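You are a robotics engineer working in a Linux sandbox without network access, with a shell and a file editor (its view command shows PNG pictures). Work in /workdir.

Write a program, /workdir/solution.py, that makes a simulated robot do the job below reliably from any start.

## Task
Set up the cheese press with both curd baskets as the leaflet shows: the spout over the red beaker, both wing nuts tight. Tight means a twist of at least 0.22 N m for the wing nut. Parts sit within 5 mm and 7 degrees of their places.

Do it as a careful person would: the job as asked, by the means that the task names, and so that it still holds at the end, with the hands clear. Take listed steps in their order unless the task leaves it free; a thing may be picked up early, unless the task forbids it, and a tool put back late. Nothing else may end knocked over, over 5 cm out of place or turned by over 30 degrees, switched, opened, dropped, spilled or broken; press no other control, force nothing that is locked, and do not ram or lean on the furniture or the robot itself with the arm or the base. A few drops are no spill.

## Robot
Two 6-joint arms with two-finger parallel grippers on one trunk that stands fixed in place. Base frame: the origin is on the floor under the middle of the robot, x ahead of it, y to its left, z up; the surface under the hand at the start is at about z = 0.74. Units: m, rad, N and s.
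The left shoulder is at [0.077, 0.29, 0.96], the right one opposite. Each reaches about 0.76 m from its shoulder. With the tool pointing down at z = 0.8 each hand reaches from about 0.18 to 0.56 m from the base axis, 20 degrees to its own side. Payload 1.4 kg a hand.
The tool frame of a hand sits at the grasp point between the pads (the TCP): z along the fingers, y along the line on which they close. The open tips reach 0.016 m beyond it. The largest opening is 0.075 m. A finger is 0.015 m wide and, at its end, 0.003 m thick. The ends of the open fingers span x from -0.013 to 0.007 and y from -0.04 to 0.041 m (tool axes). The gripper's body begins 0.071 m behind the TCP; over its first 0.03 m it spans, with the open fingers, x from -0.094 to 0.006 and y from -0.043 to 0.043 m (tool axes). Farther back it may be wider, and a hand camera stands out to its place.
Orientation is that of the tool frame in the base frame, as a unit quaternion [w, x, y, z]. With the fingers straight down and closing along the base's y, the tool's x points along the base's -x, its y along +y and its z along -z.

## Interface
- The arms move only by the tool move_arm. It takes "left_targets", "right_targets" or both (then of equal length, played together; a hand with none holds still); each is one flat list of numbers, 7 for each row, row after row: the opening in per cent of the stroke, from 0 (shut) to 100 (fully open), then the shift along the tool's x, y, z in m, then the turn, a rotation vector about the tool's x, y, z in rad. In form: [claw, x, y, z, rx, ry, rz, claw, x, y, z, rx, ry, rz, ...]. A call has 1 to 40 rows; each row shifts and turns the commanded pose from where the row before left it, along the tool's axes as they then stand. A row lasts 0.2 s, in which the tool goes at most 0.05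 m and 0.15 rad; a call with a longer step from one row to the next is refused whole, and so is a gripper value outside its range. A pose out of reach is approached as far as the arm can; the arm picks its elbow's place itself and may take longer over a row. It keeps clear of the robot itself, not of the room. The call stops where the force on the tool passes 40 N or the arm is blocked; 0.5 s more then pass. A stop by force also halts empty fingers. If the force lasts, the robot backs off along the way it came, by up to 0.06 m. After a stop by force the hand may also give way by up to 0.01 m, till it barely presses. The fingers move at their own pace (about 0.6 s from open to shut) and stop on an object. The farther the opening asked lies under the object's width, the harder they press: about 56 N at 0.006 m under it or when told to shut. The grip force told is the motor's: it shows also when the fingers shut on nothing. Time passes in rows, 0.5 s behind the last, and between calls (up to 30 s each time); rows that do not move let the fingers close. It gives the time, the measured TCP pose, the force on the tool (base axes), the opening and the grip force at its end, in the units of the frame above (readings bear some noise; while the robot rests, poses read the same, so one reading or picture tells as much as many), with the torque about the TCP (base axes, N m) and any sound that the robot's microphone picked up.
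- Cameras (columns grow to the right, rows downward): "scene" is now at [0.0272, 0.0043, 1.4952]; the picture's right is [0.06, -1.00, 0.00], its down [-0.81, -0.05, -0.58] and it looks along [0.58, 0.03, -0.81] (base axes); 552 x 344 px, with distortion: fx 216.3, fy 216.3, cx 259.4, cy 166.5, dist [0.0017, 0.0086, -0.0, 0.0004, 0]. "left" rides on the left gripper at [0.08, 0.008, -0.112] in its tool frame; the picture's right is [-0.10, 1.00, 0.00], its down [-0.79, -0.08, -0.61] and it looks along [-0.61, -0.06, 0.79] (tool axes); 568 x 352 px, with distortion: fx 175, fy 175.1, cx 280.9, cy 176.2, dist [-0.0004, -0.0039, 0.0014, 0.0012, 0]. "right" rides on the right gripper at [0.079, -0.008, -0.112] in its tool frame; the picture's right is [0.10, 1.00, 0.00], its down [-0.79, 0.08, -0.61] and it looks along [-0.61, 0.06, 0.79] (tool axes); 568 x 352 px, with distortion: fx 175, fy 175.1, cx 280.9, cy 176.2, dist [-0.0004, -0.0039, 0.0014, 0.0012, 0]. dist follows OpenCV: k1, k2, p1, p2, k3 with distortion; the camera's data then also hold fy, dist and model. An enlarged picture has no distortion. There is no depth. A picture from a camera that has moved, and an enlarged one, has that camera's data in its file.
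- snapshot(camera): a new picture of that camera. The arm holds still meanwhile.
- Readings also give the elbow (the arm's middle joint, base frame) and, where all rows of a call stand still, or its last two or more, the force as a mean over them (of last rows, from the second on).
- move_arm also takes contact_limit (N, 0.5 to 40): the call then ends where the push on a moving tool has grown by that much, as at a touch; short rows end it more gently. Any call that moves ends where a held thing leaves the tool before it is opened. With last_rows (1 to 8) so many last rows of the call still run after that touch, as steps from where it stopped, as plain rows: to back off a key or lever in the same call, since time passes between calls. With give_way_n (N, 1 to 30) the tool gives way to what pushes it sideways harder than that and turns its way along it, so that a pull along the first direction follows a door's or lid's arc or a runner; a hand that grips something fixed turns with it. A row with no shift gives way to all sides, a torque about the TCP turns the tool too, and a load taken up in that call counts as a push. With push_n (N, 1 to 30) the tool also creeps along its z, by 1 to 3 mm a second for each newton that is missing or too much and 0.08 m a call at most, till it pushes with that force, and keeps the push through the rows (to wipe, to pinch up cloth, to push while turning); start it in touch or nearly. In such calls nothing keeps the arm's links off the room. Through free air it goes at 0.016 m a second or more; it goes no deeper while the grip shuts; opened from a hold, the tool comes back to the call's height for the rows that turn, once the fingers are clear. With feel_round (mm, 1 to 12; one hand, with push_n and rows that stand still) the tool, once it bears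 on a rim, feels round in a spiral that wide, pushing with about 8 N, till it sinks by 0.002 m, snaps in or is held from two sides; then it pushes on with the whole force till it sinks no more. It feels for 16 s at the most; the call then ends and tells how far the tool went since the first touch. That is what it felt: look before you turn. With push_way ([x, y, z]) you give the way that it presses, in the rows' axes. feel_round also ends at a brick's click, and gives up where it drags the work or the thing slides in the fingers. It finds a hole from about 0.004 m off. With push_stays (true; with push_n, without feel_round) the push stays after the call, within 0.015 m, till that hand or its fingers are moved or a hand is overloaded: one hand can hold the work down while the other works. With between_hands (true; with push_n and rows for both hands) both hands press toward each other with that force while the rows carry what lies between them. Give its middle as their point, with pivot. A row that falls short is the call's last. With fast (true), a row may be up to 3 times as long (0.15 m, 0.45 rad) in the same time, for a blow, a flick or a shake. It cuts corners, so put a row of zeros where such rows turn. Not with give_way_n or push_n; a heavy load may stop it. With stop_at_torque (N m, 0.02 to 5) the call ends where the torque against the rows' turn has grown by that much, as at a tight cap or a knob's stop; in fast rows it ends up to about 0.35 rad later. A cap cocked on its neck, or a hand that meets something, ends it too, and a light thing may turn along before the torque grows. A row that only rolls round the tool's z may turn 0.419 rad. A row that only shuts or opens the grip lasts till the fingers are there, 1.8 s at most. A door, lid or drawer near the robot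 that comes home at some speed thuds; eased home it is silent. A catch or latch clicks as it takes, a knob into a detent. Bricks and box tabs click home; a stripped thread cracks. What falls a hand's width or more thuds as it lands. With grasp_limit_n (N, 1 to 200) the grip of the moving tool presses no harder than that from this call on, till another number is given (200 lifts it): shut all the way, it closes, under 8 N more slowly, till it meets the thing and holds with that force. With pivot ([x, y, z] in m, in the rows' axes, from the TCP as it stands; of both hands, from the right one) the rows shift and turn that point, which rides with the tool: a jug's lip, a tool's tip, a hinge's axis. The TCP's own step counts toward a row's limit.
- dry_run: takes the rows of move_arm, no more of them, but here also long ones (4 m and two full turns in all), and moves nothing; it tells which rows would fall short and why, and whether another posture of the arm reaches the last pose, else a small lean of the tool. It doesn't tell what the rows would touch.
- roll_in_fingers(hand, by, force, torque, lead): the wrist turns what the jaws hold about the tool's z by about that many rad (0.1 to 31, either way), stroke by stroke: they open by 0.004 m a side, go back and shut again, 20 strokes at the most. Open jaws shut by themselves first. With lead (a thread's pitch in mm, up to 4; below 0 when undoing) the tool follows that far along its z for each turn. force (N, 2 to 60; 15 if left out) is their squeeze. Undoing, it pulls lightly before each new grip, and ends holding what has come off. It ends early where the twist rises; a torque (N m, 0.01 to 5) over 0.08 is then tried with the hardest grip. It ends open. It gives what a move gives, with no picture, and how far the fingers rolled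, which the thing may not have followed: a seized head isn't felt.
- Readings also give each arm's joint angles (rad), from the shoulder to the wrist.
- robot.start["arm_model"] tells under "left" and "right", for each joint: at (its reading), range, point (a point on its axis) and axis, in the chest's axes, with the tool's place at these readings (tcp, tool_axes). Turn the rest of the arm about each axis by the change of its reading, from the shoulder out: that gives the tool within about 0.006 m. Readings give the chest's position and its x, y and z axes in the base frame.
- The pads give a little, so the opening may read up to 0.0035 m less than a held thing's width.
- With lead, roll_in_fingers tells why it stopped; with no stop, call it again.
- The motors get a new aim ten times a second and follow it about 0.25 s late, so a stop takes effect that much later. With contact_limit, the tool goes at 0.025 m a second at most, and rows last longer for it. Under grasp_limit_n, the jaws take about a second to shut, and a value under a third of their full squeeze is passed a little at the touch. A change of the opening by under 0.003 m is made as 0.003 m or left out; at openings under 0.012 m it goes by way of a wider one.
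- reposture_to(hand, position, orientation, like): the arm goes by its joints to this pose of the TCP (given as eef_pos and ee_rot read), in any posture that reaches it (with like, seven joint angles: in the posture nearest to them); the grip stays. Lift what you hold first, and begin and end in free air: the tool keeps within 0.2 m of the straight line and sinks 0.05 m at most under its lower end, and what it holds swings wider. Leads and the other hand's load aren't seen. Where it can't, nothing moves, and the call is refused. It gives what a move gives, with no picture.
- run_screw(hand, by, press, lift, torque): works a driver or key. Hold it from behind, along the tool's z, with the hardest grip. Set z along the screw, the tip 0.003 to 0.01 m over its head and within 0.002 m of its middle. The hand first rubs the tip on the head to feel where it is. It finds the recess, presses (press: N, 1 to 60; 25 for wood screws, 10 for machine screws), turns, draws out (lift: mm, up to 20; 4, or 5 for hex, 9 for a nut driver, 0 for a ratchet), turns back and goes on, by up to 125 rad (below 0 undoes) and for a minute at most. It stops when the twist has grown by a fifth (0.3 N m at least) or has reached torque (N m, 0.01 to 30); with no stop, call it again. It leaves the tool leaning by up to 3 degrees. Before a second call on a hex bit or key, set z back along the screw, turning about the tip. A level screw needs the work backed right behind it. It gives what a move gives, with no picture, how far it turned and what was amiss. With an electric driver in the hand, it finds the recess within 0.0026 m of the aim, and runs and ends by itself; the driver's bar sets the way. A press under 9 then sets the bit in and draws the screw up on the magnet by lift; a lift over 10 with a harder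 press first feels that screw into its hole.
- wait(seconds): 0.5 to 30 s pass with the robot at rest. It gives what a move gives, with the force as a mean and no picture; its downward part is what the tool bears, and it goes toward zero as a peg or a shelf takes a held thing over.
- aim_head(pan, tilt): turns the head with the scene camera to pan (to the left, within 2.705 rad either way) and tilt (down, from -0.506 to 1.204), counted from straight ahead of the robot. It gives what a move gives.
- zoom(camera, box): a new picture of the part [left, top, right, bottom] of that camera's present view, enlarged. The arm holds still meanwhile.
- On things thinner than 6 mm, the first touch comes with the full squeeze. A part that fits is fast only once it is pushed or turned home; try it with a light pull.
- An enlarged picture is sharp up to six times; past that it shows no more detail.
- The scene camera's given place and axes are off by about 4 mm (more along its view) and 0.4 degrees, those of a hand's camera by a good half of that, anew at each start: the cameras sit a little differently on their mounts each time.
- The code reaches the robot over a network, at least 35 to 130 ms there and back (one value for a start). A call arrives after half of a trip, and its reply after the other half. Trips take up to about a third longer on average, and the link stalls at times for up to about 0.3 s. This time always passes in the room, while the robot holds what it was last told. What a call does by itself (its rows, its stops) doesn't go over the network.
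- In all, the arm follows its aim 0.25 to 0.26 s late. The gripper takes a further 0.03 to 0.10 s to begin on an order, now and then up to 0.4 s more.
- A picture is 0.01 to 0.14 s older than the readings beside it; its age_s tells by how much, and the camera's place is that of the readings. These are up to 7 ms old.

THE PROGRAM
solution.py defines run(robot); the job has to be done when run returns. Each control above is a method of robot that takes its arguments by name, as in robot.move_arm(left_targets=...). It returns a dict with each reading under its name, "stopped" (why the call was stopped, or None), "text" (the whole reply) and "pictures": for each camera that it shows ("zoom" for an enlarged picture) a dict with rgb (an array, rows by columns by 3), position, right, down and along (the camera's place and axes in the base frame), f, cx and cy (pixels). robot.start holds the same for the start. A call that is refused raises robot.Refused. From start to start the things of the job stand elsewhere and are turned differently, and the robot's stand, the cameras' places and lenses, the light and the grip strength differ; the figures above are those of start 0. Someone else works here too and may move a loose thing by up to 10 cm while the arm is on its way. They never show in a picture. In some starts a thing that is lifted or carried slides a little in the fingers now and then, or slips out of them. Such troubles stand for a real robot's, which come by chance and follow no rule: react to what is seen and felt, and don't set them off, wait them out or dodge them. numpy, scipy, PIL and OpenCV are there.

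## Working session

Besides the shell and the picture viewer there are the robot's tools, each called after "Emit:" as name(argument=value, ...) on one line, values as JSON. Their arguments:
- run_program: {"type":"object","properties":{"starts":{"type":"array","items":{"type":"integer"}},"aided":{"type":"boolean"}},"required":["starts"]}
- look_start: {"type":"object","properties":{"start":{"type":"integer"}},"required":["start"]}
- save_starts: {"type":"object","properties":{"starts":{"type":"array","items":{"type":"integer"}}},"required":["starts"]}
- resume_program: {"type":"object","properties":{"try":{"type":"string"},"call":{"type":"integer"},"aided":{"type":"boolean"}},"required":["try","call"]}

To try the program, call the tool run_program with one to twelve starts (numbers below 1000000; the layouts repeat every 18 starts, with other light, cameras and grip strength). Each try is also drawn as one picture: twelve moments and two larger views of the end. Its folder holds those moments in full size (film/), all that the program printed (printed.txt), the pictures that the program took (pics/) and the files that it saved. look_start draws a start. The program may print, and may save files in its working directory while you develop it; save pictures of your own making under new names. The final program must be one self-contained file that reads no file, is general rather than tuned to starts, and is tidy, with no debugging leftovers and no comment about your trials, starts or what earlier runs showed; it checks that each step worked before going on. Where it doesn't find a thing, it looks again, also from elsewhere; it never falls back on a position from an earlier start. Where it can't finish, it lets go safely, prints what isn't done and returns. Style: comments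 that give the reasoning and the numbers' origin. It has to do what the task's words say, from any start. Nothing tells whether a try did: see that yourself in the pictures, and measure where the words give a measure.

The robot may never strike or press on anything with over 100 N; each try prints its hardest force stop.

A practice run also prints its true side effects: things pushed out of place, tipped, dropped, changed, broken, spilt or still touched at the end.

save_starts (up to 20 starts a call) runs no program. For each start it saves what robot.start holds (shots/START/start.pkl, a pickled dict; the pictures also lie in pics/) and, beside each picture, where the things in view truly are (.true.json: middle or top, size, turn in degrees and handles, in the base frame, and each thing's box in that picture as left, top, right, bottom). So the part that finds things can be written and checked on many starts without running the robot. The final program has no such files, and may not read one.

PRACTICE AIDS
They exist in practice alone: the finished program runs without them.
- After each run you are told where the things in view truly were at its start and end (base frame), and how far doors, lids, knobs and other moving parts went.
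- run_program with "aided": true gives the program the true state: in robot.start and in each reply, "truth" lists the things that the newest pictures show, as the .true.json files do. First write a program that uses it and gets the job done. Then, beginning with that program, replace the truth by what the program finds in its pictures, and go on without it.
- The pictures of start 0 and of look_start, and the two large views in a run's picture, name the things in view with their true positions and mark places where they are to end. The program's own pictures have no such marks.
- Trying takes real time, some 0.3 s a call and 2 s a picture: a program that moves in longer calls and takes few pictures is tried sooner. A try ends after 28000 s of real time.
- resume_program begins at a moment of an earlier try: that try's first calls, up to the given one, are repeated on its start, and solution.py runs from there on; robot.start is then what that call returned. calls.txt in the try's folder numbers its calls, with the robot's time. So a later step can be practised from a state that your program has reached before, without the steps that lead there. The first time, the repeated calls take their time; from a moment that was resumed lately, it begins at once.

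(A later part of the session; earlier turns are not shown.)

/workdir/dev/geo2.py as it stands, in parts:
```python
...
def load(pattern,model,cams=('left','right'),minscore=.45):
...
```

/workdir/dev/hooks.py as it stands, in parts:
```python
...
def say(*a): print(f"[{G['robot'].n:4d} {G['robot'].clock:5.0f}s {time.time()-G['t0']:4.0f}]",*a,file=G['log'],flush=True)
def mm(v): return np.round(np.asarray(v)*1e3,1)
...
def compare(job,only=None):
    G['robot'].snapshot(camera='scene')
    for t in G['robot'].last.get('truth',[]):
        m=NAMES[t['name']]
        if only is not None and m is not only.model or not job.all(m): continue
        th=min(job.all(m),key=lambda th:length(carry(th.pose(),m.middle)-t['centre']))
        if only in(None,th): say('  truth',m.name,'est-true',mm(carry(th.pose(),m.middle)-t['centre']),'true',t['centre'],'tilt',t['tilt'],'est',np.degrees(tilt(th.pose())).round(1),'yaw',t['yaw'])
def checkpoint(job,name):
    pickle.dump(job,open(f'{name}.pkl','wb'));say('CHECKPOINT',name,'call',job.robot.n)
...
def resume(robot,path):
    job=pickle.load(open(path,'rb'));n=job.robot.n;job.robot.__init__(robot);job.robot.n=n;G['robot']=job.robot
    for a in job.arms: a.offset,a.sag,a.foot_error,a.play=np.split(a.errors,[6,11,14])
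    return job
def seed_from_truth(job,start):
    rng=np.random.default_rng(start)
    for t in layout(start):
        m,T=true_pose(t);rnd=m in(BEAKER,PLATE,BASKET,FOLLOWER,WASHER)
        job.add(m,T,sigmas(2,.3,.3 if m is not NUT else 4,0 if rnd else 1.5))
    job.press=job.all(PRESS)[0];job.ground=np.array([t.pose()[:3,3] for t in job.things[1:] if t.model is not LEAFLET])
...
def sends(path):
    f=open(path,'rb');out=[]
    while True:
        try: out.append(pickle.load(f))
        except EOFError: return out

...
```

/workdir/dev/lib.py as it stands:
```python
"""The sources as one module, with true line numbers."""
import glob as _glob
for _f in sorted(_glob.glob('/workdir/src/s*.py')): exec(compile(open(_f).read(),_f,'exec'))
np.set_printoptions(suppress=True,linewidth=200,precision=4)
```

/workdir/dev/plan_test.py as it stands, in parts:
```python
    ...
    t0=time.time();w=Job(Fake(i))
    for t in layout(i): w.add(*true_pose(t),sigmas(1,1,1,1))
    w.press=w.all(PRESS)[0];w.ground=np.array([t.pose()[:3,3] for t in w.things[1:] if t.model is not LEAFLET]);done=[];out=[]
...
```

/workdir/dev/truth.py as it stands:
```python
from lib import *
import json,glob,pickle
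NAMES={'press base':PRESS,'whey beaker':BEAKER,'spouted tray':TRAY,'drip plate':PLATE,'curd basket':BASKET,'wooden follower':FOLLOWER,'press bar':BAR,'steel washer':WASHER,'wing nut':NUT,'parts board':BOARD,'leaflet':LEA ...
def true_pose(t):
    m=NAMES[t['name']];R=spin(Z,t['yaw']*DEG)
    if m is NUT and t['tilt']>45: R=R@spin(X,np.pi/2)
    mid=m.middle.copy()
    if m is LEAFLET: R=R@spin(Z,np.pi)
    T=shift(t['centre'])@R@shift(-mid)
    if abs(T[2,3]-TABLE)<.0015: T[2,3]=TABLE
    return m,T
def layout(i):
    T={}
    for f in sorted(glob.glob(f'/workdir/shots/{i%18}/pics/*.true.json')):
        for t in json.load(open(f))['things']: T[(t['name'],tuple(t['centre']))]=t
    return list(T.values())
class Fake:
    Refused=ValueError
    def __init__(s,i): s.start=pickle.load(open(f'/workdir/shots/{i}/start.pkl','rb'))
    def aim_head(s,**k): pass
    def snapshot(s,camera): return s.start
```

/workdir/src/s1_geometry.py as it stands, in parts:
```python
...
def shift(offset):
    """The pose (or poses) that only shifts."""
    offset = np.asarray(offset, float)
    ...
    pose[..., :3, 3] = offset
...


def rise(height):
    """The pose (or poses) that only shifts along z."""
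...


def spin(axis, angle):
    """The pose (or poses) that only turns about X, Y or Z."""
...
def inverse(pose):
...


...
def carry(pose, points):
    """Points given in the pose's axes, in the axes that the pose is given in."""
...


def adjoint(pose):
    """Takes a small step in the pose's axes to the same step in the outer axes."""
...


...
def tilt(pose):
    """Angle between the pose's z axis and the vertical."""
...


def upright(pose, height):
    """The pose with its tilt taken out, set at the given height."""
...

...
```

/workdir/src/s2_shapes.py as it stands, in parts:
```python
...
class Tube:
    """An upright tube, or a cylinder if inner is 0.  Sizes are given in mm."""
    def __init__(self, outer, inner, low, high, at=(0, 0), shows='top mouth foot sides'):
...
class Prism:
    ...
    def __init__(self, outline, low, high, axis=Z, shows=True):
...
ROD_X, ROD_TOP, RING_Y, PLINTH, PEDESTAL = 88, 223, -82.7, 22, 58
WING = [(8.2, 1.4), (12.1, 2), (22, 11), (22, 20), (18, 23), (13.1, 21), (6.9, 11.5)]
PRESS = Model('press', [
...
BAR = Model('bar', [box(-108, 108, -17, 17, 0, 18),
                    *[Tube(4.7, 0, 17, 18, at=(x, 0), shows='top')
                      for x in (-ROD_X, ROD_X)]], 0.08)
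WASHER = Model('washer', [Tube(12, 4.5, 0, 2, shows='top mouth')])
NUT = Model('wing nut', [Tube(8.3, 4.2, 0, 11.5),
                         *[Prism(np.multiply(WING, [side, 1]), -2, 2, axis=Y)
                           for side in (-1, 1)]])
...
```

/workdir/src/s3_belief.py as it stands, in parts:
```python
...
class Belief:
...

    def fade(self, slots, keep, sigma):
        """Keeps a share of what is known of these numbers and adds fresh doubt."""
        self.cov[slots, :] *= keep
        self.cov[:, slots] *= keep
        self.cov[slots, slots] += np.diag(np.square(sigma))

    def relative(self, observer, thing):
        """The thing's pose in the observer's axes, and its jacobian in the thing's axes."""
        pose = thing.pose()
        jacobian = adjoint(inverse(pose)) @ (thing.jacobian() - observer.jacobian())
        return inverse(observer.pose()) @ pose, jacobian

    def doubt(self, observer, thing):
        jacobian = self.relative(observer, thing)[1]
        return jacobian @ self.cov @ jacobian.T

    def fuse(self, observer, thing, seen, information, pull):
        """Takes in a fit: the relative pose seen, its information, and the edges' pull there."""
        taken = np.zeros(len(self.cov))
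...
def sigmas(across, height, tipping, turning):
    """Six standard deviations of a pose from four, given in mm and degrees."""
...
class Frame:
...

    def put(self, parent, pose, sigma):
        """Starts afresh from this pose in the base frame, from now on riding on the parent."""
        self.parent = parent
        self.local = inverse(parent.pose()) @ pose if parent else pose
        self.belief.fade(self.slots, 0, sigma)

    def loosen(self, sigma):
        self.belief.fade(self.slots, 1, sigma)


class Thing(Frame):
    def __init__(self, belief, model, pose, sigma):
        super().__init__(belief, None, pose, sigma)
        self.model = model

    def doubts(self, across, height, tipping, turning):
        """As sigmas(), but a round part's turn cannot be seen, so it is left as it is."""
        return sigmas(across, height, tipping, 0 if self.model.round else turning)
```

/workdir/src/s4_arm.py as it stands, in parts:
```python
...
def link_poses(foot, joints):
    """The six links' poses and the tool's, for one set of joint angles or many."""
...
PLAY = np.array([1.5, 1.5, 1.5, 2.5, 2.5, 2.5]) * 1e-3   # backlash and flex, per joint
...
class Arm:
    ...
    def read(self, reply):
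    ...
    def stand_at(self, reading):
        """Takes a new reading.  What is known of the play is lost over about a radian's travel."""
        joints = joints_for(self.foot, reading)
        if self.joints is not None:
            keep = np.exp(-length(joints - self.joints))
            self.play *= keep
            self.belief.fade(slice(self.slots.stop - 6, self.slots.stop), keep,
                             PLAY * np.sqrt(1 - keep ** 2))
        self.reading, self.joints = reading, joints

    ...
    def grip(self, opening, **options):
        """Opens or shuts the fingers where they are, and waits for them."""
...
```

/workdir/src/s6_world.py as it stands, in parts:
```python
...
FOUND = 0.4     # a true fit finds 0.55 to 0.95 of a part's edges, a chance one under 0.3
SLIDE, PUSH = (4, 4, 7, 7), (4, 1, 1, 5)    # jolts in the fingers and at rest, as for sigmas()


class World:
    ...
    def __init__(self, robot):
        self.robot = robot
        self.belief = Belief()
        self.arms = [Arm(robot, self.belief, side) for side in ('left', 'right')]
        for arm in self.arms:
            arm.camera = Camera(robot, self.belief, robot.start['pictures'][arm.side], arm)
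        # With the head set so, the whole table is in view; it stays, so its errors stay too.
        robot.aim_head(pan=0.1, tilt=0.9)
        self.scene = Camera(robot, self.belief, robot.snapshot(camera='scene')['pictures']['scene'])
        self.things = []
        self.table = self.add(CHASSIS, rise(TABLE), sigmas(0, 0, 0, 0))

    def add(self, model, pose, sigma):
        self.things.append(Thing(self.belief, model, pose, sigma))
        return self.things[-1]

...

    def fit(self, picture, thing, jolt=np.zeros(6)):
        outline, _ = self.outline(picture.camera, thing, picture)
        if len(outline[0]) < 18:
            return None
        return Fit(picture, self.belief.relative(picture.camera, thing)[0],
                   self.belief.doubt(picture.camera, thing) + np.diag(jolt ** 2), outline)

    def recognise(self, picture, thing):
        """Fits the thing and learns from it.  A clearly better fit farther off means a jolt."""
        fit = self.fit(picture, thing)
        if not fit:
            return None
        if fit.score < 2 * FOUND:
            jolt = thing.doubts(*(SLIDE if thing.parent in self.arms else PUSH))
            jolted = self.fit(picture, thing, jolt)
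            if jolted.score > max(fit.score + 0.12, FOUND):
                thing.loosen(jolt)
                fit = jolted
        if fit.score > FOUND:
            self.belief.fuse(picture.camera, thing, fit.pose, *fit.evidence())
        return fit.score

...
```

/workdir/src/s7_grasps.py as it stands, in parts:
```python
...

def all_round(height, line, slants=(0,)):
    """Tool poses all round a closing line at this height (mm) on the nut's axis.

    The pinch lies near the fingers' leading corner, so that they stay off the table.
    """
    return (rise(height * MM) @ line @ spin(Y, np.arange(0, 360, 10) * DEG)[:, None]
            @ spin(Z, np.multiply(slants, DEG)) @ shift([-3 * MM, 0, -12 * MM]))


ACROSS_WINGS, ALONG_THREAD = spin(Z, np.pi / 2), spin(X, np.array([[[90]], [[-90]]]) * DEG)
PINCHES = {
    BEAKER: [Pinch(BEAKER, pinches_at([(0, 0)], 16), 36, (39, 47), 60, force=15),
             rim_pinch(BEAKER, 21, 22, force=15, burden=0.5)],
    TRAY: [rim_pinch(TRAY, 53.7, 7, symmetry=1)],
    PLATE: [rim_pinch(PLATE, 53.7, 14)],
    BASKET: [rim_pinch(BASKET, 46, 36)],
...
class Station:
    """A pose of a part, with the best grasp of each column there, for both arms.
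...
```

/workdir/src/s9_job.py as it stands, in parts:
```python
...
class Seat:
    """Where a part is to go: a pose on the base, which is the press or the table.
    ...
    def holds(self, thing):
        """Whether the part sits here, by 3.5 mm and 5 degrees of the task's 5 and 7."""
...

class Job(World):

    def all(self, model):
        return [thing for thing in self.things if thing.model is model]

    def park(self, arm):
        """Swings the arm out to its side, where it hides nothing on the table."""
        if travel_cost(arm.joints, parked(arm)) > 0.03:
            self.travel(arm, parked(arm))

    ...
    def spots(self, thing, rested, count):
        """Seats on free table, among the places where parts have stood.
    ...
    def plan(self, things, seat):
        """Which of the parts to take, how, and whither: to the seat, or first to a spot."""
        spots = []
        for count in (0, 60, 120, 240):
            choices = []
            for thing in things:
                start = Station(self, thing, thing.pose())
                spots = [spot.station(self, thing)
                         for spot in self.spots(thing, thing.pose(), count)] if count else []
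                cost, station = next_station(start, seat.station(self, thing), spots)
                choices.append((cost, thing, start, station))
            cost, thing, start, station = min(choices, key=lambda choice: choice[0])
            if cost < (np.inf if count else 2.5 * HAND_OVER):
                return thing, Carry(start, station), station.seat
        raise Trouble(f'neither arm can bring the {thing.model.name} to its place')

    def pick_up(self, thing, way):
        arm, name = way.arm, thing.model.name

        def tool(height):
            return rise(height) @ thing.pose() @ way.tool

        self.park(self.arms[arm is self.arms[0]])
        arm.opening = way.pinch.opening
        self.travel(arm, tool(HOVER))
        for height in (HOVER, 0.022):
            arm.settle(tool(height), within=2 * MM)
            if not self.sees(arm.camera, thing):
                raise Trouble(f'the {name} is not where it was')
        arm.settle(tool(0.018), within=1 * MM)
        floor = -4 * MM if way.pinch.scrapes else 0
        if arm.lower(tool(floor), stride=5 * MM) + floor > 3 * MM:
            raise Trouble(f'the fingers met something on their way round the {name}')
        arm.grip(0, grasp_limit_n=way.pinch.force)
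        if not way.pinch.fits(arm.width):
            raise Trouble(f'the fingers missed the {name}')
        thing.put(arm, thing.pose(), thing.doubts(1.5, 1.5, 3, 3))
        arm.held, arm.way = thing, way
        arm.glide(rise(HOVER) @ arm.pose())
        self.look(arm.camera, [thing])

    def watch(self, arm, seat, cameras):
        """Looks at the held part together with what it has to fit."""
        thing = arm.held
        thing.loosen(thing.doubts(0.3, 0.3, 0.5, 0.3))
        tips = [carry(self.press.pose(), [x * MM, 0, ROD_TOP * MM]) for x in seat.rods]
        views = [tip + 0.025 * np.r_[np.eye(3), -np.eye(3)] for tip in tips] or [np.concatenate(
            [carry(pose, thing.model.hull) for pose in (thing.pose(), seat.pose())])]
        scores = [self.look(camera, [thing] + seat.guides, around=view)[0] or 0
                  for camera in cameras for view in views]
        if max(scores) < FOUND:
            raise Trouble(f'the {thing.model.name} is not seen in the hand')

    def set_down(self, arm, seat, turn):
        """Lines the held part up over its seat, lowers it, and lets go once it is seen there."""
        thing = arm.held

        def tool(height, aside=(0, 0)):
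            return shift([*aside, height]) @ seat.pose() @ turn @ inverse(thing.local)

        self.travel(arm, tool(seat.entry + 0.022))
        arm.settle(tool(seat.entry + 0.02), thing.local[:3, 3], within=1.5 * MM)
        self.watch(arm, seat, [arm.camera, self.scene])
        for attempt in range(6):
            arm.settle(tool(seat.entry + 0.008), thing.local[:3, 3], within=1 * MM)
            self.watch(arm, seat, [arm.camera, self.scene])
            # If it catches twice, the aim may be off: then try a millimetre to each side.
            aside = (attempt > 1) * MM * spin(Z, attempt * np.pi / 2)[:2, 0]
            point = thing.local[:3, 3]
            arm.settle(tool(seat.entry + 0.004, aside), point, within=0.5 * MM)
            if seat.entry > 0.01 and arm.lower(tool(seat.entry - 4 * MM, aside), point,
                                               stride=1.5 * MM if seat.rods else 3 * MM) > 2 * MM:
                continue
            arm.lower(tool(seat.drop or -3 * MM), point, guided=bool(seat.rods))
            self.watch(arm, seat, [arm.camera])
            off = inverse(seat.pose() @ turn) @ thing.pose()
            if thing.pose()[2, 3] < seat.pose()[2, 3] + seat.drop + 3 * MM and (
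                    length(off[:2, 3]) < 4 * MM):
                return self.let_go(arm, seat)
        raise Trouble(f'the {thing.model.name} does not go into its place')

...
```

View /workdir/view/n.png

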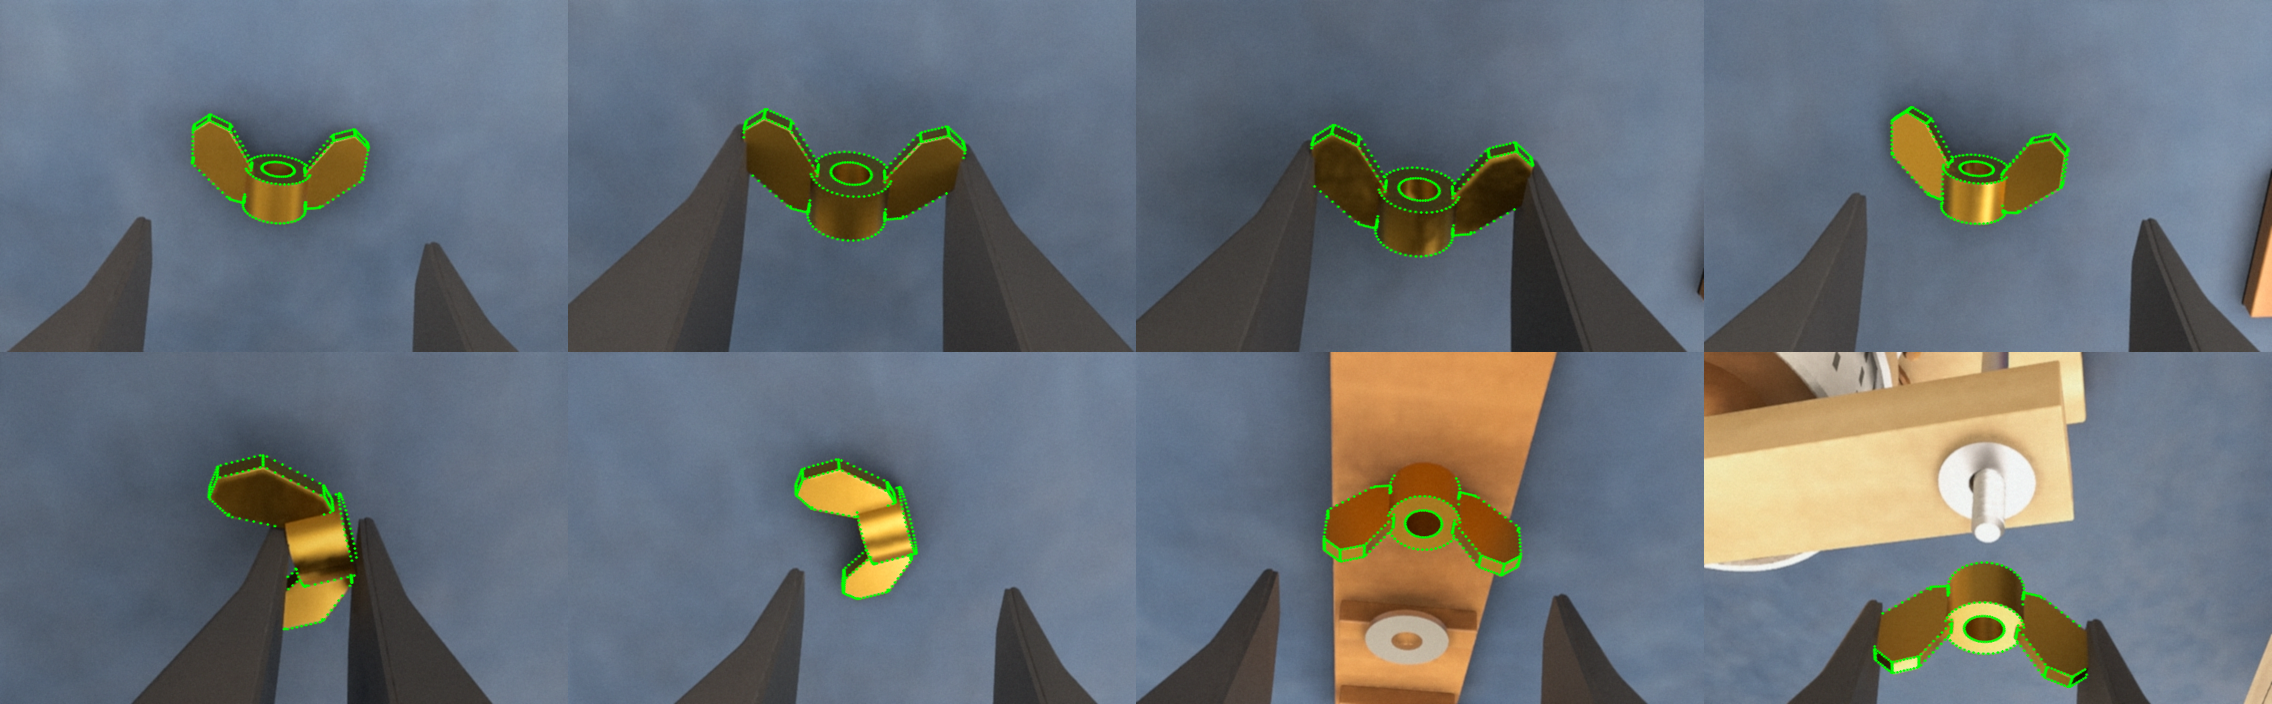

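```bash
cd /workdir; python - <<'E'
def sub(p,*pairs):
    p='/workdir/src/'+p;s=open(p).read()
    for a,b in pairs:
        assert a in s,(p,a);s=s.replace(a,b)
    open(p,'w').write(s)
sub('s2_shapes.py',("WING = [(8.2, 1.4), (12.1, 2), (22, 11), (22, 20), (18, 23), (13.1, 21), (6.9, 11.5)]","WING = [(8.2, 1.4), (12, 2.1), (21.9, 11.1), (21.9, 19.9), (18.1, 23), (12.9, 21), (6.9, 11.4)]"),
 ("Tube(8.3, 4.2, 0, 11.5)","Tube(8.35, 4.2, 0, 11.1)"),("[side, 1]), -2, 2, axis=Y)","[side, 1]), -1.85, 1.85, axis=Y)"))
sub('s3_belief.py',
('''    def fade(self, slots, keep, sigma):
        """Keeps a share of what is known of these numbers and adds fresh doubt."""''','''    def fade(self, slots, keep, doubt):
        """Keeps a share of what is known of these numbers and adds fresh doubt (a covariance)."""'''),
("+= np.diag(np.square(sigma))\n","+= doubt\n"),
('''    def put(self, parent, pose, sigma):''','''    def put(self, parent, pose, doubt):'''),
("self.belief.fade(self.slots, 0, sigma)","self.belief.fade(self.slots, 0, doubt)"),
('''    def loosen(self, sigma):
        self.belief.fade(self.slots, 1, sigma)''','''    def loosen(self, doubt):
        self.belief.fade(self.slots, 1, doubt)'''),
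('''    def __init__(self, belief, model, pose, sigma):
        super().__init__(belief, None, pose, sigma)
        self.model = model
''','''    def __init__(self, belief, model, pose):
        super().__init__(belief, None, pose, np.zeros(6))
        self.model = model

    def lies(self):
        return tilt(self.pose()) > 60 * DEG

    def level(self):
        """Its pose for grasping: a nut on its side rocks, but the fingers have to stay level."""
        pose = self.pose()
        if not self.lies():
            return pose
        return pose @ spin(Z, -np.arctan(pose[2, 0] / pose[2, 1]))
'''),
('''        """As sigmas(), but a round part's turn cannot be seen, so it is left as it is."""
        return sigmas(across, height, tipping, 0 if self.model.round else turning)
''','''        """The covariance, in its own axes, for sigmas() about its middle in the base's axes."""
        pose = self.pose()
        spread = adjoint(inverse(pose) @ shift(carry(pose, self.model.middle))) * sigmas(
            across, height, tipping, turning)
        if self.model.round:    # its turn cannot be seen, so it is left as it is
            spread[5] = 0
        return spread @ spread.T

    def rests(self, across, turning):
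        """The doubts of a part that rests on a level surface."""
        rocking = np.diag([0, 0, 0, 0, 0, 10 * DEG * self.lies()]) ** 2
        return self.doubts(across, 0.3, 2 if self.lies() else 0.3, turning) + rocking
'''))
sub('s4_arm.py',("PLAY * np.sqrt(1 - keep ** 2))","np.diag(PLAY ** 2 * (1 - keep ** 2)))"))
sub('s6_world.py',("rise(TABLE), sigmas(0, 0, 0, 0))","rise(TABLE))"),
("    def add(self, model, pose, sigma):\n        self.things.append(Thing(self.belief, model, pose, sigma))","    def add(self, model, pose):\n        self.things.append(Thing(self.belief, model, pose))"),
("jolt=np.zeros(6)","jolt=0"),("+ np.diag(jolt ** 2), outline","+ jolt, outline"),
("thing.doubts(*(SLIDE if thing.parent in self.arms else PUSH))","thing.doubts(4, 4, 7, 7) if thing.parent in self.arms else thing.rests(4, 5)"),
("SLIDE, PUSH = (4, 4, 7, 7), (4, 1, 1, 5)    # jolts in the fingers and at rest, as for sigmas()\n",""))
sub('s9_job.py',("start = Station(self, thing, thing.pose())","start = Station(self, thing, thing.level())"),
("self.spots(thing, thing.pose(), count)","self.spots(thing, start.pose, count)"),
("return rise(height) @ thing.pose() @ way.tool","return rise(height) @ thing.level() @ way.tool"),
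("if way.pinch.scrapes else 0","if way.pinch.scrapes or thing.lies() else 0"),
("        thing.put(arm, thing.pose(), thing.doubts(1.5, 1.5, 3, 3))\n","        thing.put(arm, thing.pose(), thing.doubts(1.5, 1.5, 3, 3))\n        way.roll = inverse(thing.level()) @ thing.pose()\n"),
("@ seat.pose() @ turn @ inverse(thing.local)","@ seat.pose() @ turn @ arm.way.roll @ inverse(thing.local)"),
('''        pose = thing.pose()
        if seat.drop:
            pose = upright(pose, seat.pose()[2, 3])
        arm.grip(arm.way.pinch.opening)
        arm.held = None
        thing.put(seat.base, pose, thing.doubts(1.5, 1.5, 1.5, 2))
''','''        pose = thing.pose()
        arm.grip(arm.way.pinch.opening)
        arm.held = None
        if thing.lies():
            pose = rise(seat.pose()[2, 3] - pose[2, 3]) @ pose
        else:
            pose = upright(pose, seat.pose()[2, 3])
        doubt = thing.rests(2, 3) if seat.base is self.table else thing.doubts(1.5, 1.5, 1.5, 2)
        thing.put(seat.base, pose, doubt)
'''))
s=open('/workdir/dev/hooks.py').read()
s=s.replace("job.add(m,T,sigmas(2,.3,.3 if m is not NUT else 4,0 if rnd else 1.5))","th=job.add(m,T);th.loosen(th.rests(2,1.5))")
open('/workdir/dev/hooks.py','w').write(s)
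E
sed -i 's/,sigmas(1,1,1,1))/)/' dev/plan_test.py
cat > solution.py <<'E'
import sys;sys.path.insert(0,'/workdir/dev')
from hooks import *
def run(robot):
    job=resume(robot,'/workdir/runs/020_start1/washer.pkl');P=job.press
    try:
        seat=Seat(P,shift([-.088,0,.212]),11,support=job.all(BAR)[0],rods=[-88],spins=range(0,180,15))
        th=min(job.all(NUT),key=lambda t:t.pose()[2,3])
        for leg in range(3):
            th,way,to=job.plan([th],seat);say('plan',way.arm.side,way.cost,to is seat,to.pose()[:3,3])
            job.pick_up(th,way);compare(job,th);r=job.set_down(way.arm,to,way.turn);say('placed',r,to.holds(th));compare(job,th)
            checkpoint(job,f'nut{leg}')
            if to is seat: break
    except Trouble as e: say('TROUBLE',e)
E
cd dev; python plan_test.py 1 2 7 10 13 17
```

```text
1 was:r0/3.1/45>45 win:r0/0.5/10>10+r0/2.3/-20>70 5s
2 win:l1/3.4/-20>-20+l0/2.2/40>-50 5s
7 bar:FAIL was:r0/3.3/50>60 win:r0/5.0/20>70 11s
10 win:FAIL 10s
13 bar:r3/4.7/50>50 was:r0/5.0/45>65 win:r0/0.5/0>0+r0/2.4/-20>70 win:r0/1.5/40>40+r0/2.3/-20>70 5s
17 win:r1/2.6/-20>-20+l0/2.3/50>-40 5s
```

Emit:
resume_program(try="020_start1", call=881, aided=true)

```text
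start 1: the program ran to its end; ended at 1071 s after 80 calls; force stops 0; side effects: none; picture: runs/021_start1/film.png
truly, at the start (base frame, m): press base middle [0.451, 0.06, 0.851], turned -175.0 degrees; whey beaker middle [0.286, 0.012, 0.756], turned -163.0 degrees; spouted tray middle [0.298, -0.145, 0.749], turned -156.0 degrees; drip plate middle [0.519, -0.15, 0.752], turned -104.0 degrees; curd basket middle [0.287, 0.241, 0.766], turned 110.0 degrees; wooden follower middle [0.28, 0.418, 0.756], turned -92.0 degrees; curd basket middle [0.487, 0.249, 0.766], turned 9.0 degrees; wooden follower middle [0.559, 0.427, 0.756], turned -32.0 degrees; press bar middle [0.548, -0.377, 0.749], turned -176.0 degrees; steel washer middle [0.36, -0.291, 0.757], turned -93.0 degrees; steel washer middle [0.407, -0.293, 0.757], turned -93.0 degrees; wing nut middle [0.492, -0.257, 0.748], turned -90.0 degrees; wing nut middle [0.312, -0.288, 0.759], turned -93.0 degrees; parts board middle [0.335, -0.289, 0.748], turned -93.0 degrees
truly, at the end (base frame, m): press base middle [0.45, 0.059, 0.851], turned -175.0 degrees; whey beaker middle [0.446, 0.118, 0.779], turned 35.0 degrees; spouted tray middle [0.451, 0.045, 0.807], turned -175.0 degrees; drip plate middle [0.454, 0.036, 0.867], turned -128.0 degrees; curd basket middle [0.452, 0.034, 0.828], turned -120.0 degrees; curd basket middle [0.453, 0.034, 0.892], turned -11.0 degrees; wooden follower middle [0.452, 0.034, 0.91], turned -86.0 degrees; press bar middle [0.453, 0.035, 0.935], turned -175.0 degrees; wing nut middle [0.365, 0.028, 0.957], turned 57.0 degrees; leaflet middle [0.784, 0.048, 0.873], turned -106.0 degrees
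```

```bash
cd /workdir; grep -v steer runs/021_start1/log.txt | cut -c8-150 | tail -52; rm -f view/*; ls runs/021_start1/fits/*.jpg | tail -9 | xargs python tools/mont.py view/e.png 3 1
```

```text
 994s   67] settle right miss [-0.4 -0.1 -0.3] 0.29
 998s   69] lower right above 0.0 miss [-0.5  0.1 -0. ] F [-3.1, -0.3, 2.1]
1000s   70] grip right 0.0 -> 42.9 32.3N
1002s   73]   fit 3 right wing nut n=302 sc=0.84 d=[0.2 0.1 0.6] [-0.1 -0.5  0.3] chi=0.4 sig=[1.6 1.7 1.5]
1002s   73]   truth wing nut est-true [ 0.1  0.8 -0.8] true [0.49, -0.258, 0.781] tilt 89 est 89.1 yaw -90.0
1004s   75] travel right to [ 0.342 -0.126  0.779] q [ 0.56  0.51  0.45 -1.11 -0.13 -0.47]
1006s   77] settle right miss [ 1.4 -0.4  1.3] 0.22
1006s   77]   fit 4 right wing nut n=299 sc=0.85 d=[ 0. -0. -0.] [-0.  -0.1 -0. ] chi=0.2 sig=[0.3 0.4 0.4]
1006s   78]   fit 5 scene wing nut n=66 sc=0.71 d=[-1.2 -0.4 -0.4] [-0.1  0.2 -0. ] chi=1.1 sig=[0.8 0.7 1.1]
1008s   80] settle right miss [ 0.3 -0.3  0.1] 0.37
1008s   81]   fit 6 right wing nut n=299 sc=0.82 d=[-0.1 -0.   0.1] [-0.1 -0.2 -0.1] chi=0.4 sig=[0.3 0.4 0.4]
1008s   81]   fit 7 scene wing nut n=64 sc=0.72 d=[-0.1  0.2 -0.1] [0. 0. 0.] chi=0.8 sig=[0.3 0.6 0.4]
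1012s   84] settle right miss [ 0.4 -0.1  1.6] 0.23
1016s   88] lower right above 3.5 miss [ 0.3  0.5 -3.5] F [-3.2, -1.4, 7.1]
1016s   88]   fit 8 right wing nut n=300 sc=0.82 d=[-0.1 -0.   0.1] [-0.  -0.1  0. ] chi=0.4 sig=[0.3 0.4 0.4]
1019s   90] grip right 58.0 -> 57.9 0.0N
1021s   92]   fit 9 right wing nut n=250 sc=0.78 d=[0.5 2.1 0.9] [-15.6  -2.    0.1] chi=2.2 sig=[2.3 0.8 2.2]
1021s   92]   fit 10 scene wing nut n=87 sc=0.75 d=[-0.4  0.6 -0.2] [0.1 0.1 0. ] chi=1.4 sig=[0.5 0.4 0.7]
1021s   92] placed True True
1021s   93]   truth wing nut est-true [-1.  -0.6  0.6] true [0.348, -0.124, 0.748] tilt 90 est 89.6 yaw -85.0
1021s   93] CHECKPOINT nut0 call 922
1021s   93] plan left 2.4339138064145427 True [0.5425 0.0428 0.9498]
1026s   95] travel right to [ 0.083 -0.618  1.064] q [-1.52  0.01 -0.09 -0.31  0.    0.01]
1037s  101] travel left to [ 0.337 -0.126  0.808] q [-1.21  0.86 -0.2  -0.85  0.33 -1.76]
1039s  102] settle left miss [0.5 0.  1.2] 0.58
1039s  102]   fit 11 left wing nut n=171 sc=0.84 d=[-1.3 -2.9  1.3] [-0.4  0.1 -0.4] chi=2.8 sig=[1.3 0.9 1.1]
1040s  103] settle left miss [-0.8  1.8  1.4] 0.30
1040s  104]   fit 12 left wing nut n=188 sc=0.85 d=[-0.2 -0.1 -0.5] [-0.2  0.1 -0. ] chi=1.4 sig=[0.4 0.5 0.3]
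1046s  106] settle left miss [-0.   0.7 -1.3] 0.15
1052s  109] lower left above 2.0 miss [-0.4  0.3 -2. ] F [-1.7, 2.9, 3.0]
1054s  110] grip left 0.0 -> 41.8 33.3N
1056s  113]   fit 13 left wing nut n=194 sc=0.89 d=[ 2.7 -1.2  0.2] [-0.7 -0.   0.4] chi=2.0 sig=[1.7 1.7 1.5]
1056s  113]   truth wing nut est-true [ 0.8 -0.6  2.6] true [0.347, -0.121, 0.784] tilt 90 est 89.2 yaw -85.0
1063s  119] travel left to [0.534 0.045 1.012] q [-0.54  0.18  0.36 -1.85  0.09  0.12]
1064s  121] settle left miss [ 0.9 -0.1 -1.2] 0.29
1064s  122]   fit 14 left wing nut n=109 sc=0.81 d=[-0.   0.1 -0. ] [ 0.  -0.  -0.3] chi=0.5 sig=[0.4 0.5 0.3]
1064s  122]   fit 14 left bar n=196 sc=0.89 d=[0.8 0.4 0.4] [-1.1 -0.6  0.1] chi=7.1 sig=[1.  0.9 1.2]
1064s  122]   fit 14 left press n=58 sc=0.73 d=[-0.7 -0.1  0.2] [ 0.  -0.  -0.1] chi=2.8 sig=[0.7 0.6 0.2]
1064s  122]   fit 15 scene wing nut not in view
1064s  122]   fit 15 scene bar n=108 sc=0.72 d=[-0.  -0.2  0.1] [-0.   0.  -0.1] chi=3.1 sig=[0.2 0.1 0.2]
1064s  122]   JOLT 15 scene bar n=108 sc=0.92 d=[ 0.1 -0.5  0. ] [ 0.2 -0.  -0. ] chi=0.8 sig=[4.  4.  0.4]
1064s  122]   fit 15 scene press not in view
1067s  124] settle left miss [ 0.4  0.4 -0.4] 0.26
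1067s  125]   fit 16 left wing nut n=198 sc=0.83 d=[ 0.2 -0.  -0. ] [ 0.  -0.2  0.1] chi=0.5 sig=[0.4 0.5 0.3]
1067s  125]   fit 16 left bar n=231 sc=0.88 d=[ 1.4 -0.  -0.3] [-0.7 -0.3  0. ] chi=2.6 sig=[4.  0.5 0.5]
1067s  125]   fit 16 left press n=59 sc=0.78 d=[-0.2 -0.1  0.3] [-0.  -0.1 -0. ] chi=1.4 sig=[0.7 0.7 0.3]
1067s  126]   fit 17 scene wing nut not in view
1067s  126]   fit 17 scene bar n=67 sc=0.94 d=[ 0.4 -0.1 -0. ] [ 0.  0. -0.] chi=0.8 sig=[1.1 0.2 0.3]
1067s  126]   fit 17 scene press not in view
1069s  127] settle left miss [ 0.   0.4 -0.1] 0.32
1071s  129] SOUND heard: thud
1071s  129] TROUBLE the left arm was stopped in row 1 (left hand): the held thing left the tool; the commanded pose is now the measured one
```

View /workdir/view/e.png

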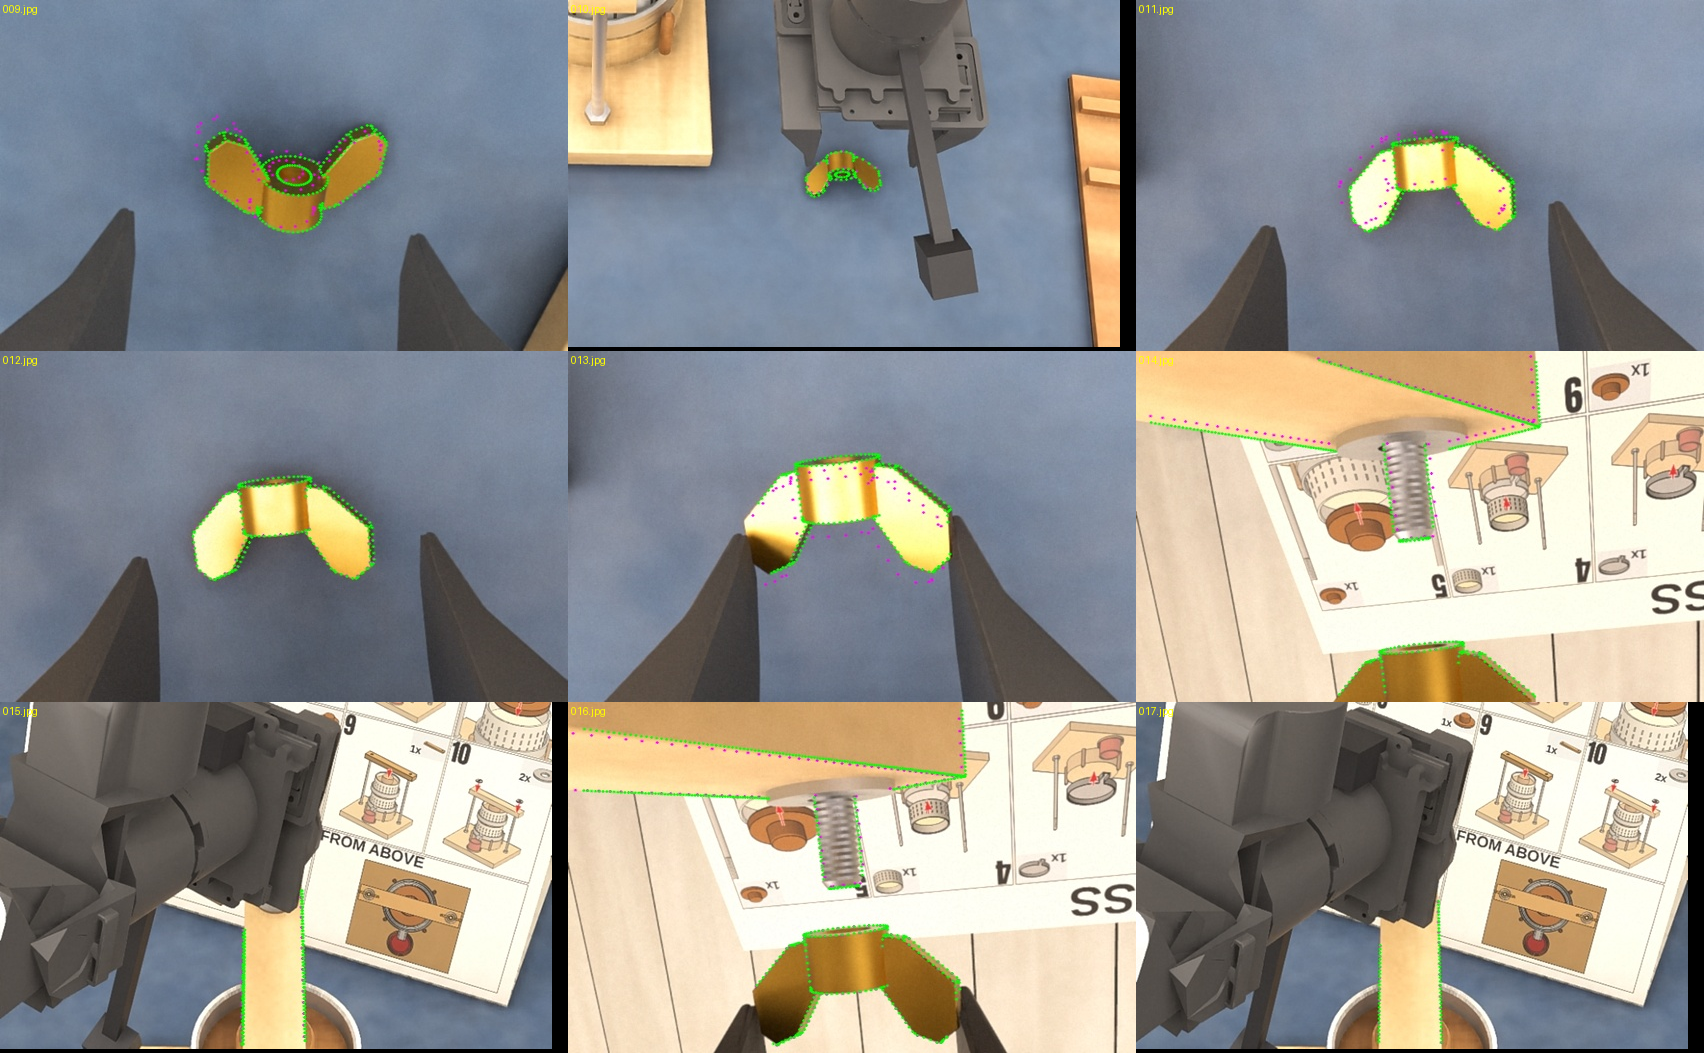

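```bash
cd /workdir; tail -5 runs/021_start1/log.txt | cut -c1-170; tail -4 runs/021_start1/calls.txt | cut -c1-400; cat runs/021_start1/printed.txt | tail; cd dev; python - <<'E'
from hooks import *
for s in sends('../runs/021_start1/sends.pkl')[-6:]:
    foot=shift([.06,.3,.96]);print(s['n'],mm(link_poses(foot,s['cmd'])[-1][:3,3]),mm(link_poses(foot,s['q'])[-1][:3,3]),s['F'],s['w'])
for k in (13,16):
    d=pickle.load(open(f'../runs/021_start1/fits/{k:03d}_1.pkl','rb'));T=d['mount']@d['pose'];print(mm(carry(T,[[.022,0,.011],[.022,0,.02],[-.022,0,.011],[-.022,0,.02]])),T[:3,:3].round(2))
E
rm -f ../view/*; python ../tools/mont.py ../view/f.png 2 1 ../runs/021_start1/film/1[01]*.png
```

```text
[ 959  1069s  127] steer       miss [ 0.   0.4 -0.1] rot [0.16 0.14 0.23] lead [1.8 1.5 2.1]
[ 959  1069s  127] settle left miss [ 0.   0.4 -0.1] 0.32
[ 960  1070s  128] steer       miss [-0.3  0.1  1.1] rot [ 0.17 -0.05  0.11] lead [1.8 1.7 2.1]
[ 961  1071s  129] SOUND heard: thud
[ 961  1071s  129] TROUBLE the left arm was stopped in row 1 (left hand): the held thing left the tool; the commanded pose is now the measured one
958 1068.1 s move_arm
959 1068.9 s move_arm
960 1069.7 s move_arm
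961 1071.0 s move_arm
954 [ 523.3   40.4 1017.6] [ 520.9   40.6 1020.9] [-0.2, -1.3, 2.6] 0.0418
955 [ 524.3   40.8 1017.5] [ 521.7   40.8 1020.2] [0.8, -1.4, 1.6] 0.0418
958 [ 524.1   40.9 1013.6] [ 522.    40.  1016.8] [0.1, 0.1, -1.9] 0.0418
959 [ 524.1   41.8 1013.5] [ 522.   41. 1016.] [0.4, -1.3, 0.6] 0.0418
960 [ 524.1   42.  1011.9] [ 522.4   41.1 1013.2] [5.4, -3.4, 0.2] 0.0418
961 [ 522.9   41.4 1014.2] [ 522.9   41.4 1014.2] [3.8, -3.1, 2.6] 0.0031
[[ 11.9  20.9   6.4]
 [  3.5  21.    3.3]
 [  7.2 -21.3  18.1]
 [ -1.2 -21.2  15. ]] [[ 0.11  0.33 -0.94]
 [ 0.96 -0.29  0.01]
 [-0.27 -0.9  -0.35]]
[[ 11.8  20.8   7.3]
 [  3.3  20.9   4.2]
 [  7.3 -21.4  18.8]
 [ -1.1 -21.4  15.6]] [[ 0.1   0.34 -0.94]
 [ 0.96 -0.28  0.  ]
 [-0.26 -0.9  -0.35]]
```

View /workdir/view/f.png

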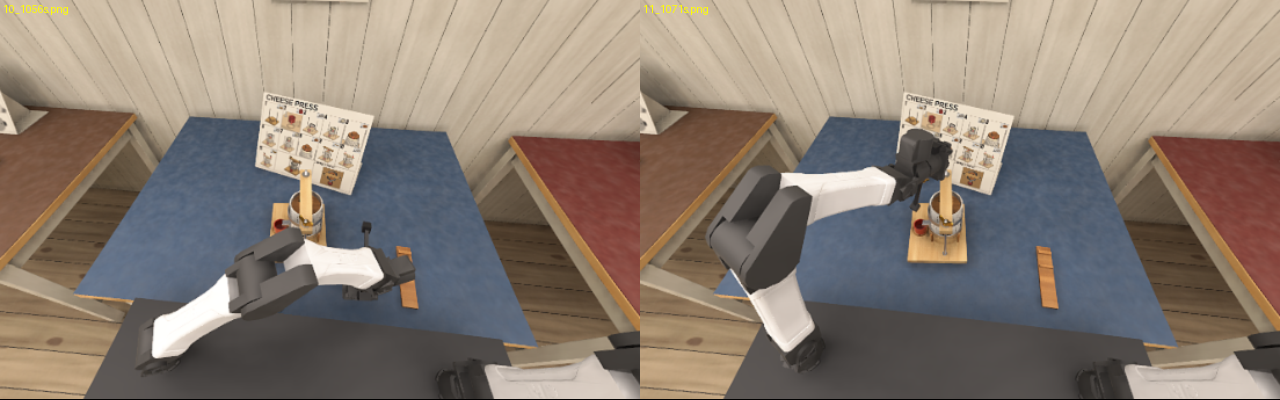

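```bash
cd /workdir; cat > tools/sub.py <<'E'
def sub(p,*pairs):
    p='/workdir/'+(p if '/' in p else 'src/'+p);s=open(p).read()
    for a,b in pairs:
        assert a in s,(p,a);s=s.replace(a,b)
    open(p,'w').write(s)
def cut(p,start,end,new):
    p='/workdir/'+(p if '/' in p else 'src/'+p);s=open(p).read();a=s.index(start);b=s.index(end,a) if end else len(s)
    open(p,'w').write(s[:a]+new+s[b:])
E
cd tools; python - <<'E'
from sub import *
cut('s7_grasps.py','def all_round(','ACROSS_WINGS,','''def all_round(height, line):
    """Tool poses all round a closing line at this height (mm) on the nut's axis.

    A nut that lies is pinched near whichever corner of the fingertips is then the lower one.
    """
    tools = rise(height * MM) @ line @ spin(Y, np.arange(0, 360, 10) * DEG)[:, None]
    lower = tools[..., 1, 0] * np.sign(tools[..., 1, 2])    # the sine of the lean
    return tools @ shift(np.multiply.outer(np.interp(lower, [-0.3, 0, 0.3], [5, 0, -2]),
                                           [MM, 0, 0]) - [0, 0, 10 * MM])


''')
sub('s6_world.py',("thing.doubts(4, 4, 7, 7) if thing.parent in self.arms else thing.rests(4, 5)","""(thing.doubts(4, 4, 7, 7) if thing.parent in self.arms
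                    else thing.doubts(1, 1, 1, 1) if thing.parent not in (None, self.table)
                    else thing.rests(4, 5))"""))
sub('s9_job.py',("        tips = [carry(self.press.pose()","        for guide in seat.guides:   # the press creeps when it is touched\n            guide.loosen(guide.doubts(0.2, 0.05, 0.05, 0.1))\n        tips = [carry(self.press.pose()"),
("for attempt in range(6):","for along, across in RETRIES:"),
("""            # If it catches twice, the aim may be off: then try a millimetre to each side.
            aside = (attempt > 1) * MM * spin(Z, attempt * np.pi / 2)[:2, 0]
""","""            sight = thing.pose()[:3, 3] - arm.camera.pose()[:3, 3]
            aside = spin(Z, np.arctan2(sight[1], sight[0]))[:2, :2] @ [along * MM, across * MM]
"""),
("class Job(World):\n","""# Aims (mm) for a part that catches: along the camera's sight, where it judges worst, and across.
RETRIES = [(0, 0), (1.2, 0), (-1.2, 0), (0, 0), (2.4, 0), (-2.4, 0), (0, 1.2), (0, -1.2)]


class Job(World):
"""),
("for tip in tips] or [","for tip in tips] or ["),
("tip + 0.025 * np.r_","tip + 0.03 * np.r_"),("[x * MM, 0, ROD_TOP * MM]","[x * MM, 0, (ROD_TOP + 8) * MM]"))
E
cd ../dev; python - <<'E'
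from truth import *
p=PINCHES[NUT][0];lie=spin(X,np.pi/2)
for T in p.tools[0]:
    W=rise(.00835)@lie@T
    if W[2,2]<-.5: print(round(np.degrees(np.arcsin(-W[2,0]))),mm if 0 else (carry(inverse(T),[0,0,.0155])*1e3).round(1),(carry(W,TIP_CORNERS)[:,2]*1e3).round(1),end=' | ')
E
cd ..; sed -i "s#020_start1/washer.pkl#021_start1/nut0.pkl#; s#checkpoint(job,f'nut{leg}')#checkpoint(job,f'nutb{leg}')#" solution.py
```

```text
60 [ 2. -0. 10.] [ 1. 14.] | 50 [ 2.  0. 10.] [ 0.7 12.2] | 40 [ 2.  0. 10.] [ 0.5 10.2] | 30 [ 2. -0. 10.] [0.7 8.2] | 20 [ 2. -0. 10.] [1.  6.1] | 10 [ 1.2 -0.  10. ] [1.4 4. ] | 0 [ 0.  0. 10.] [2.4 2.4] | -10 [-2.9 -0.  10. ] [4.2 1.6] | -20 [-5.  0. 10.] [6.8 1.7] | -30 [-5. -0. 10.] [9.2 1.7] | -40 [-5.  0. 10.] [11.5  1.8] | -50 [-5. -0. 10.] [13.7  2.2] | -60 [-5. -0. 10.] [15.7  2.8] | 
```

Emit:
resume_program(try="021_start1", call=922, aided=true)

```text
start 1: the program ran to its end; ended at 1107 s after 82 calls; force stops 0; side effects: curd nut is still touched; picture: runs/022_start1/film.png
truly, at the start (base frame, m): press base middle [0.451, 0.06, 0.851], turned -175.0 degrees; whey beaker middle [0.286, 0.012, 0.756], turned -163.0 degrees; spouted tray middle [0.298, -0.145, 0.749], turned -156.0 degrees; drip plate middle [0.519, -0.15, 0.752], turned -104.0 degrees; curd basket middle [0.287, 0.241, 0.766], turned 110.0 degrees; wooden follower middle [0.28, 0.418, 0.756], turned -92.0 degrees; curd basket middle [0.487, 0.249, 0.766], turned 9.0 degrees; wooden follower middle [0.559, 0.427, 0.756], turned -32.0 degrees; press bar middle [0.548, -0.377, 0.749], turned -176.0 degrees; steel washer middle [0.36, -0.291, 0.757], turned -93.0 degrees; steel washer middle [0.407, -0.293, 0.757], turned -93.0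 degrees; wing nut middle [0.492, -0.257, 0.748], turned -90.0 degrees; wing nut middle [0.312, -0.288, 0.759], turned -93.0 degrees; parts board middle [0.335, -0.289, 0.748], turned -93.0 degrees
truly, at the end (base frame, m): press base middle [0.45, 0.058, 0.851], turned -175.0 degrees; whey beaker middle [0.445, 0.117, 0.779], turned 36.0 degrees; spouted tray middle [0.451, 0.045, 0.807], turned -175.0 degrees; drip plate middle [0.454, 0.035, 0.867], turned -128.0 degrees; curd basket middle [0.452, 0.033, 0.828], turned -119.0 degrees; curd basket middle [0.453, 0.033, 0.892], turned -11.0 degrees; wooden follower middle [0.452, 0.034, 0.91], turned -85.0 degrees; press bar middle [0.452, 0.035, 0.935], turned -174.0 degrees; steel washer middle [0.539, 0.042, 0.946], turned -122.0 degrees; wing nut middle [0.364, 0.027, 0.957], turned 57.0 degrees; leaflet middle [0.784, 0.048, 0.873], turned -106.0 degrees
```

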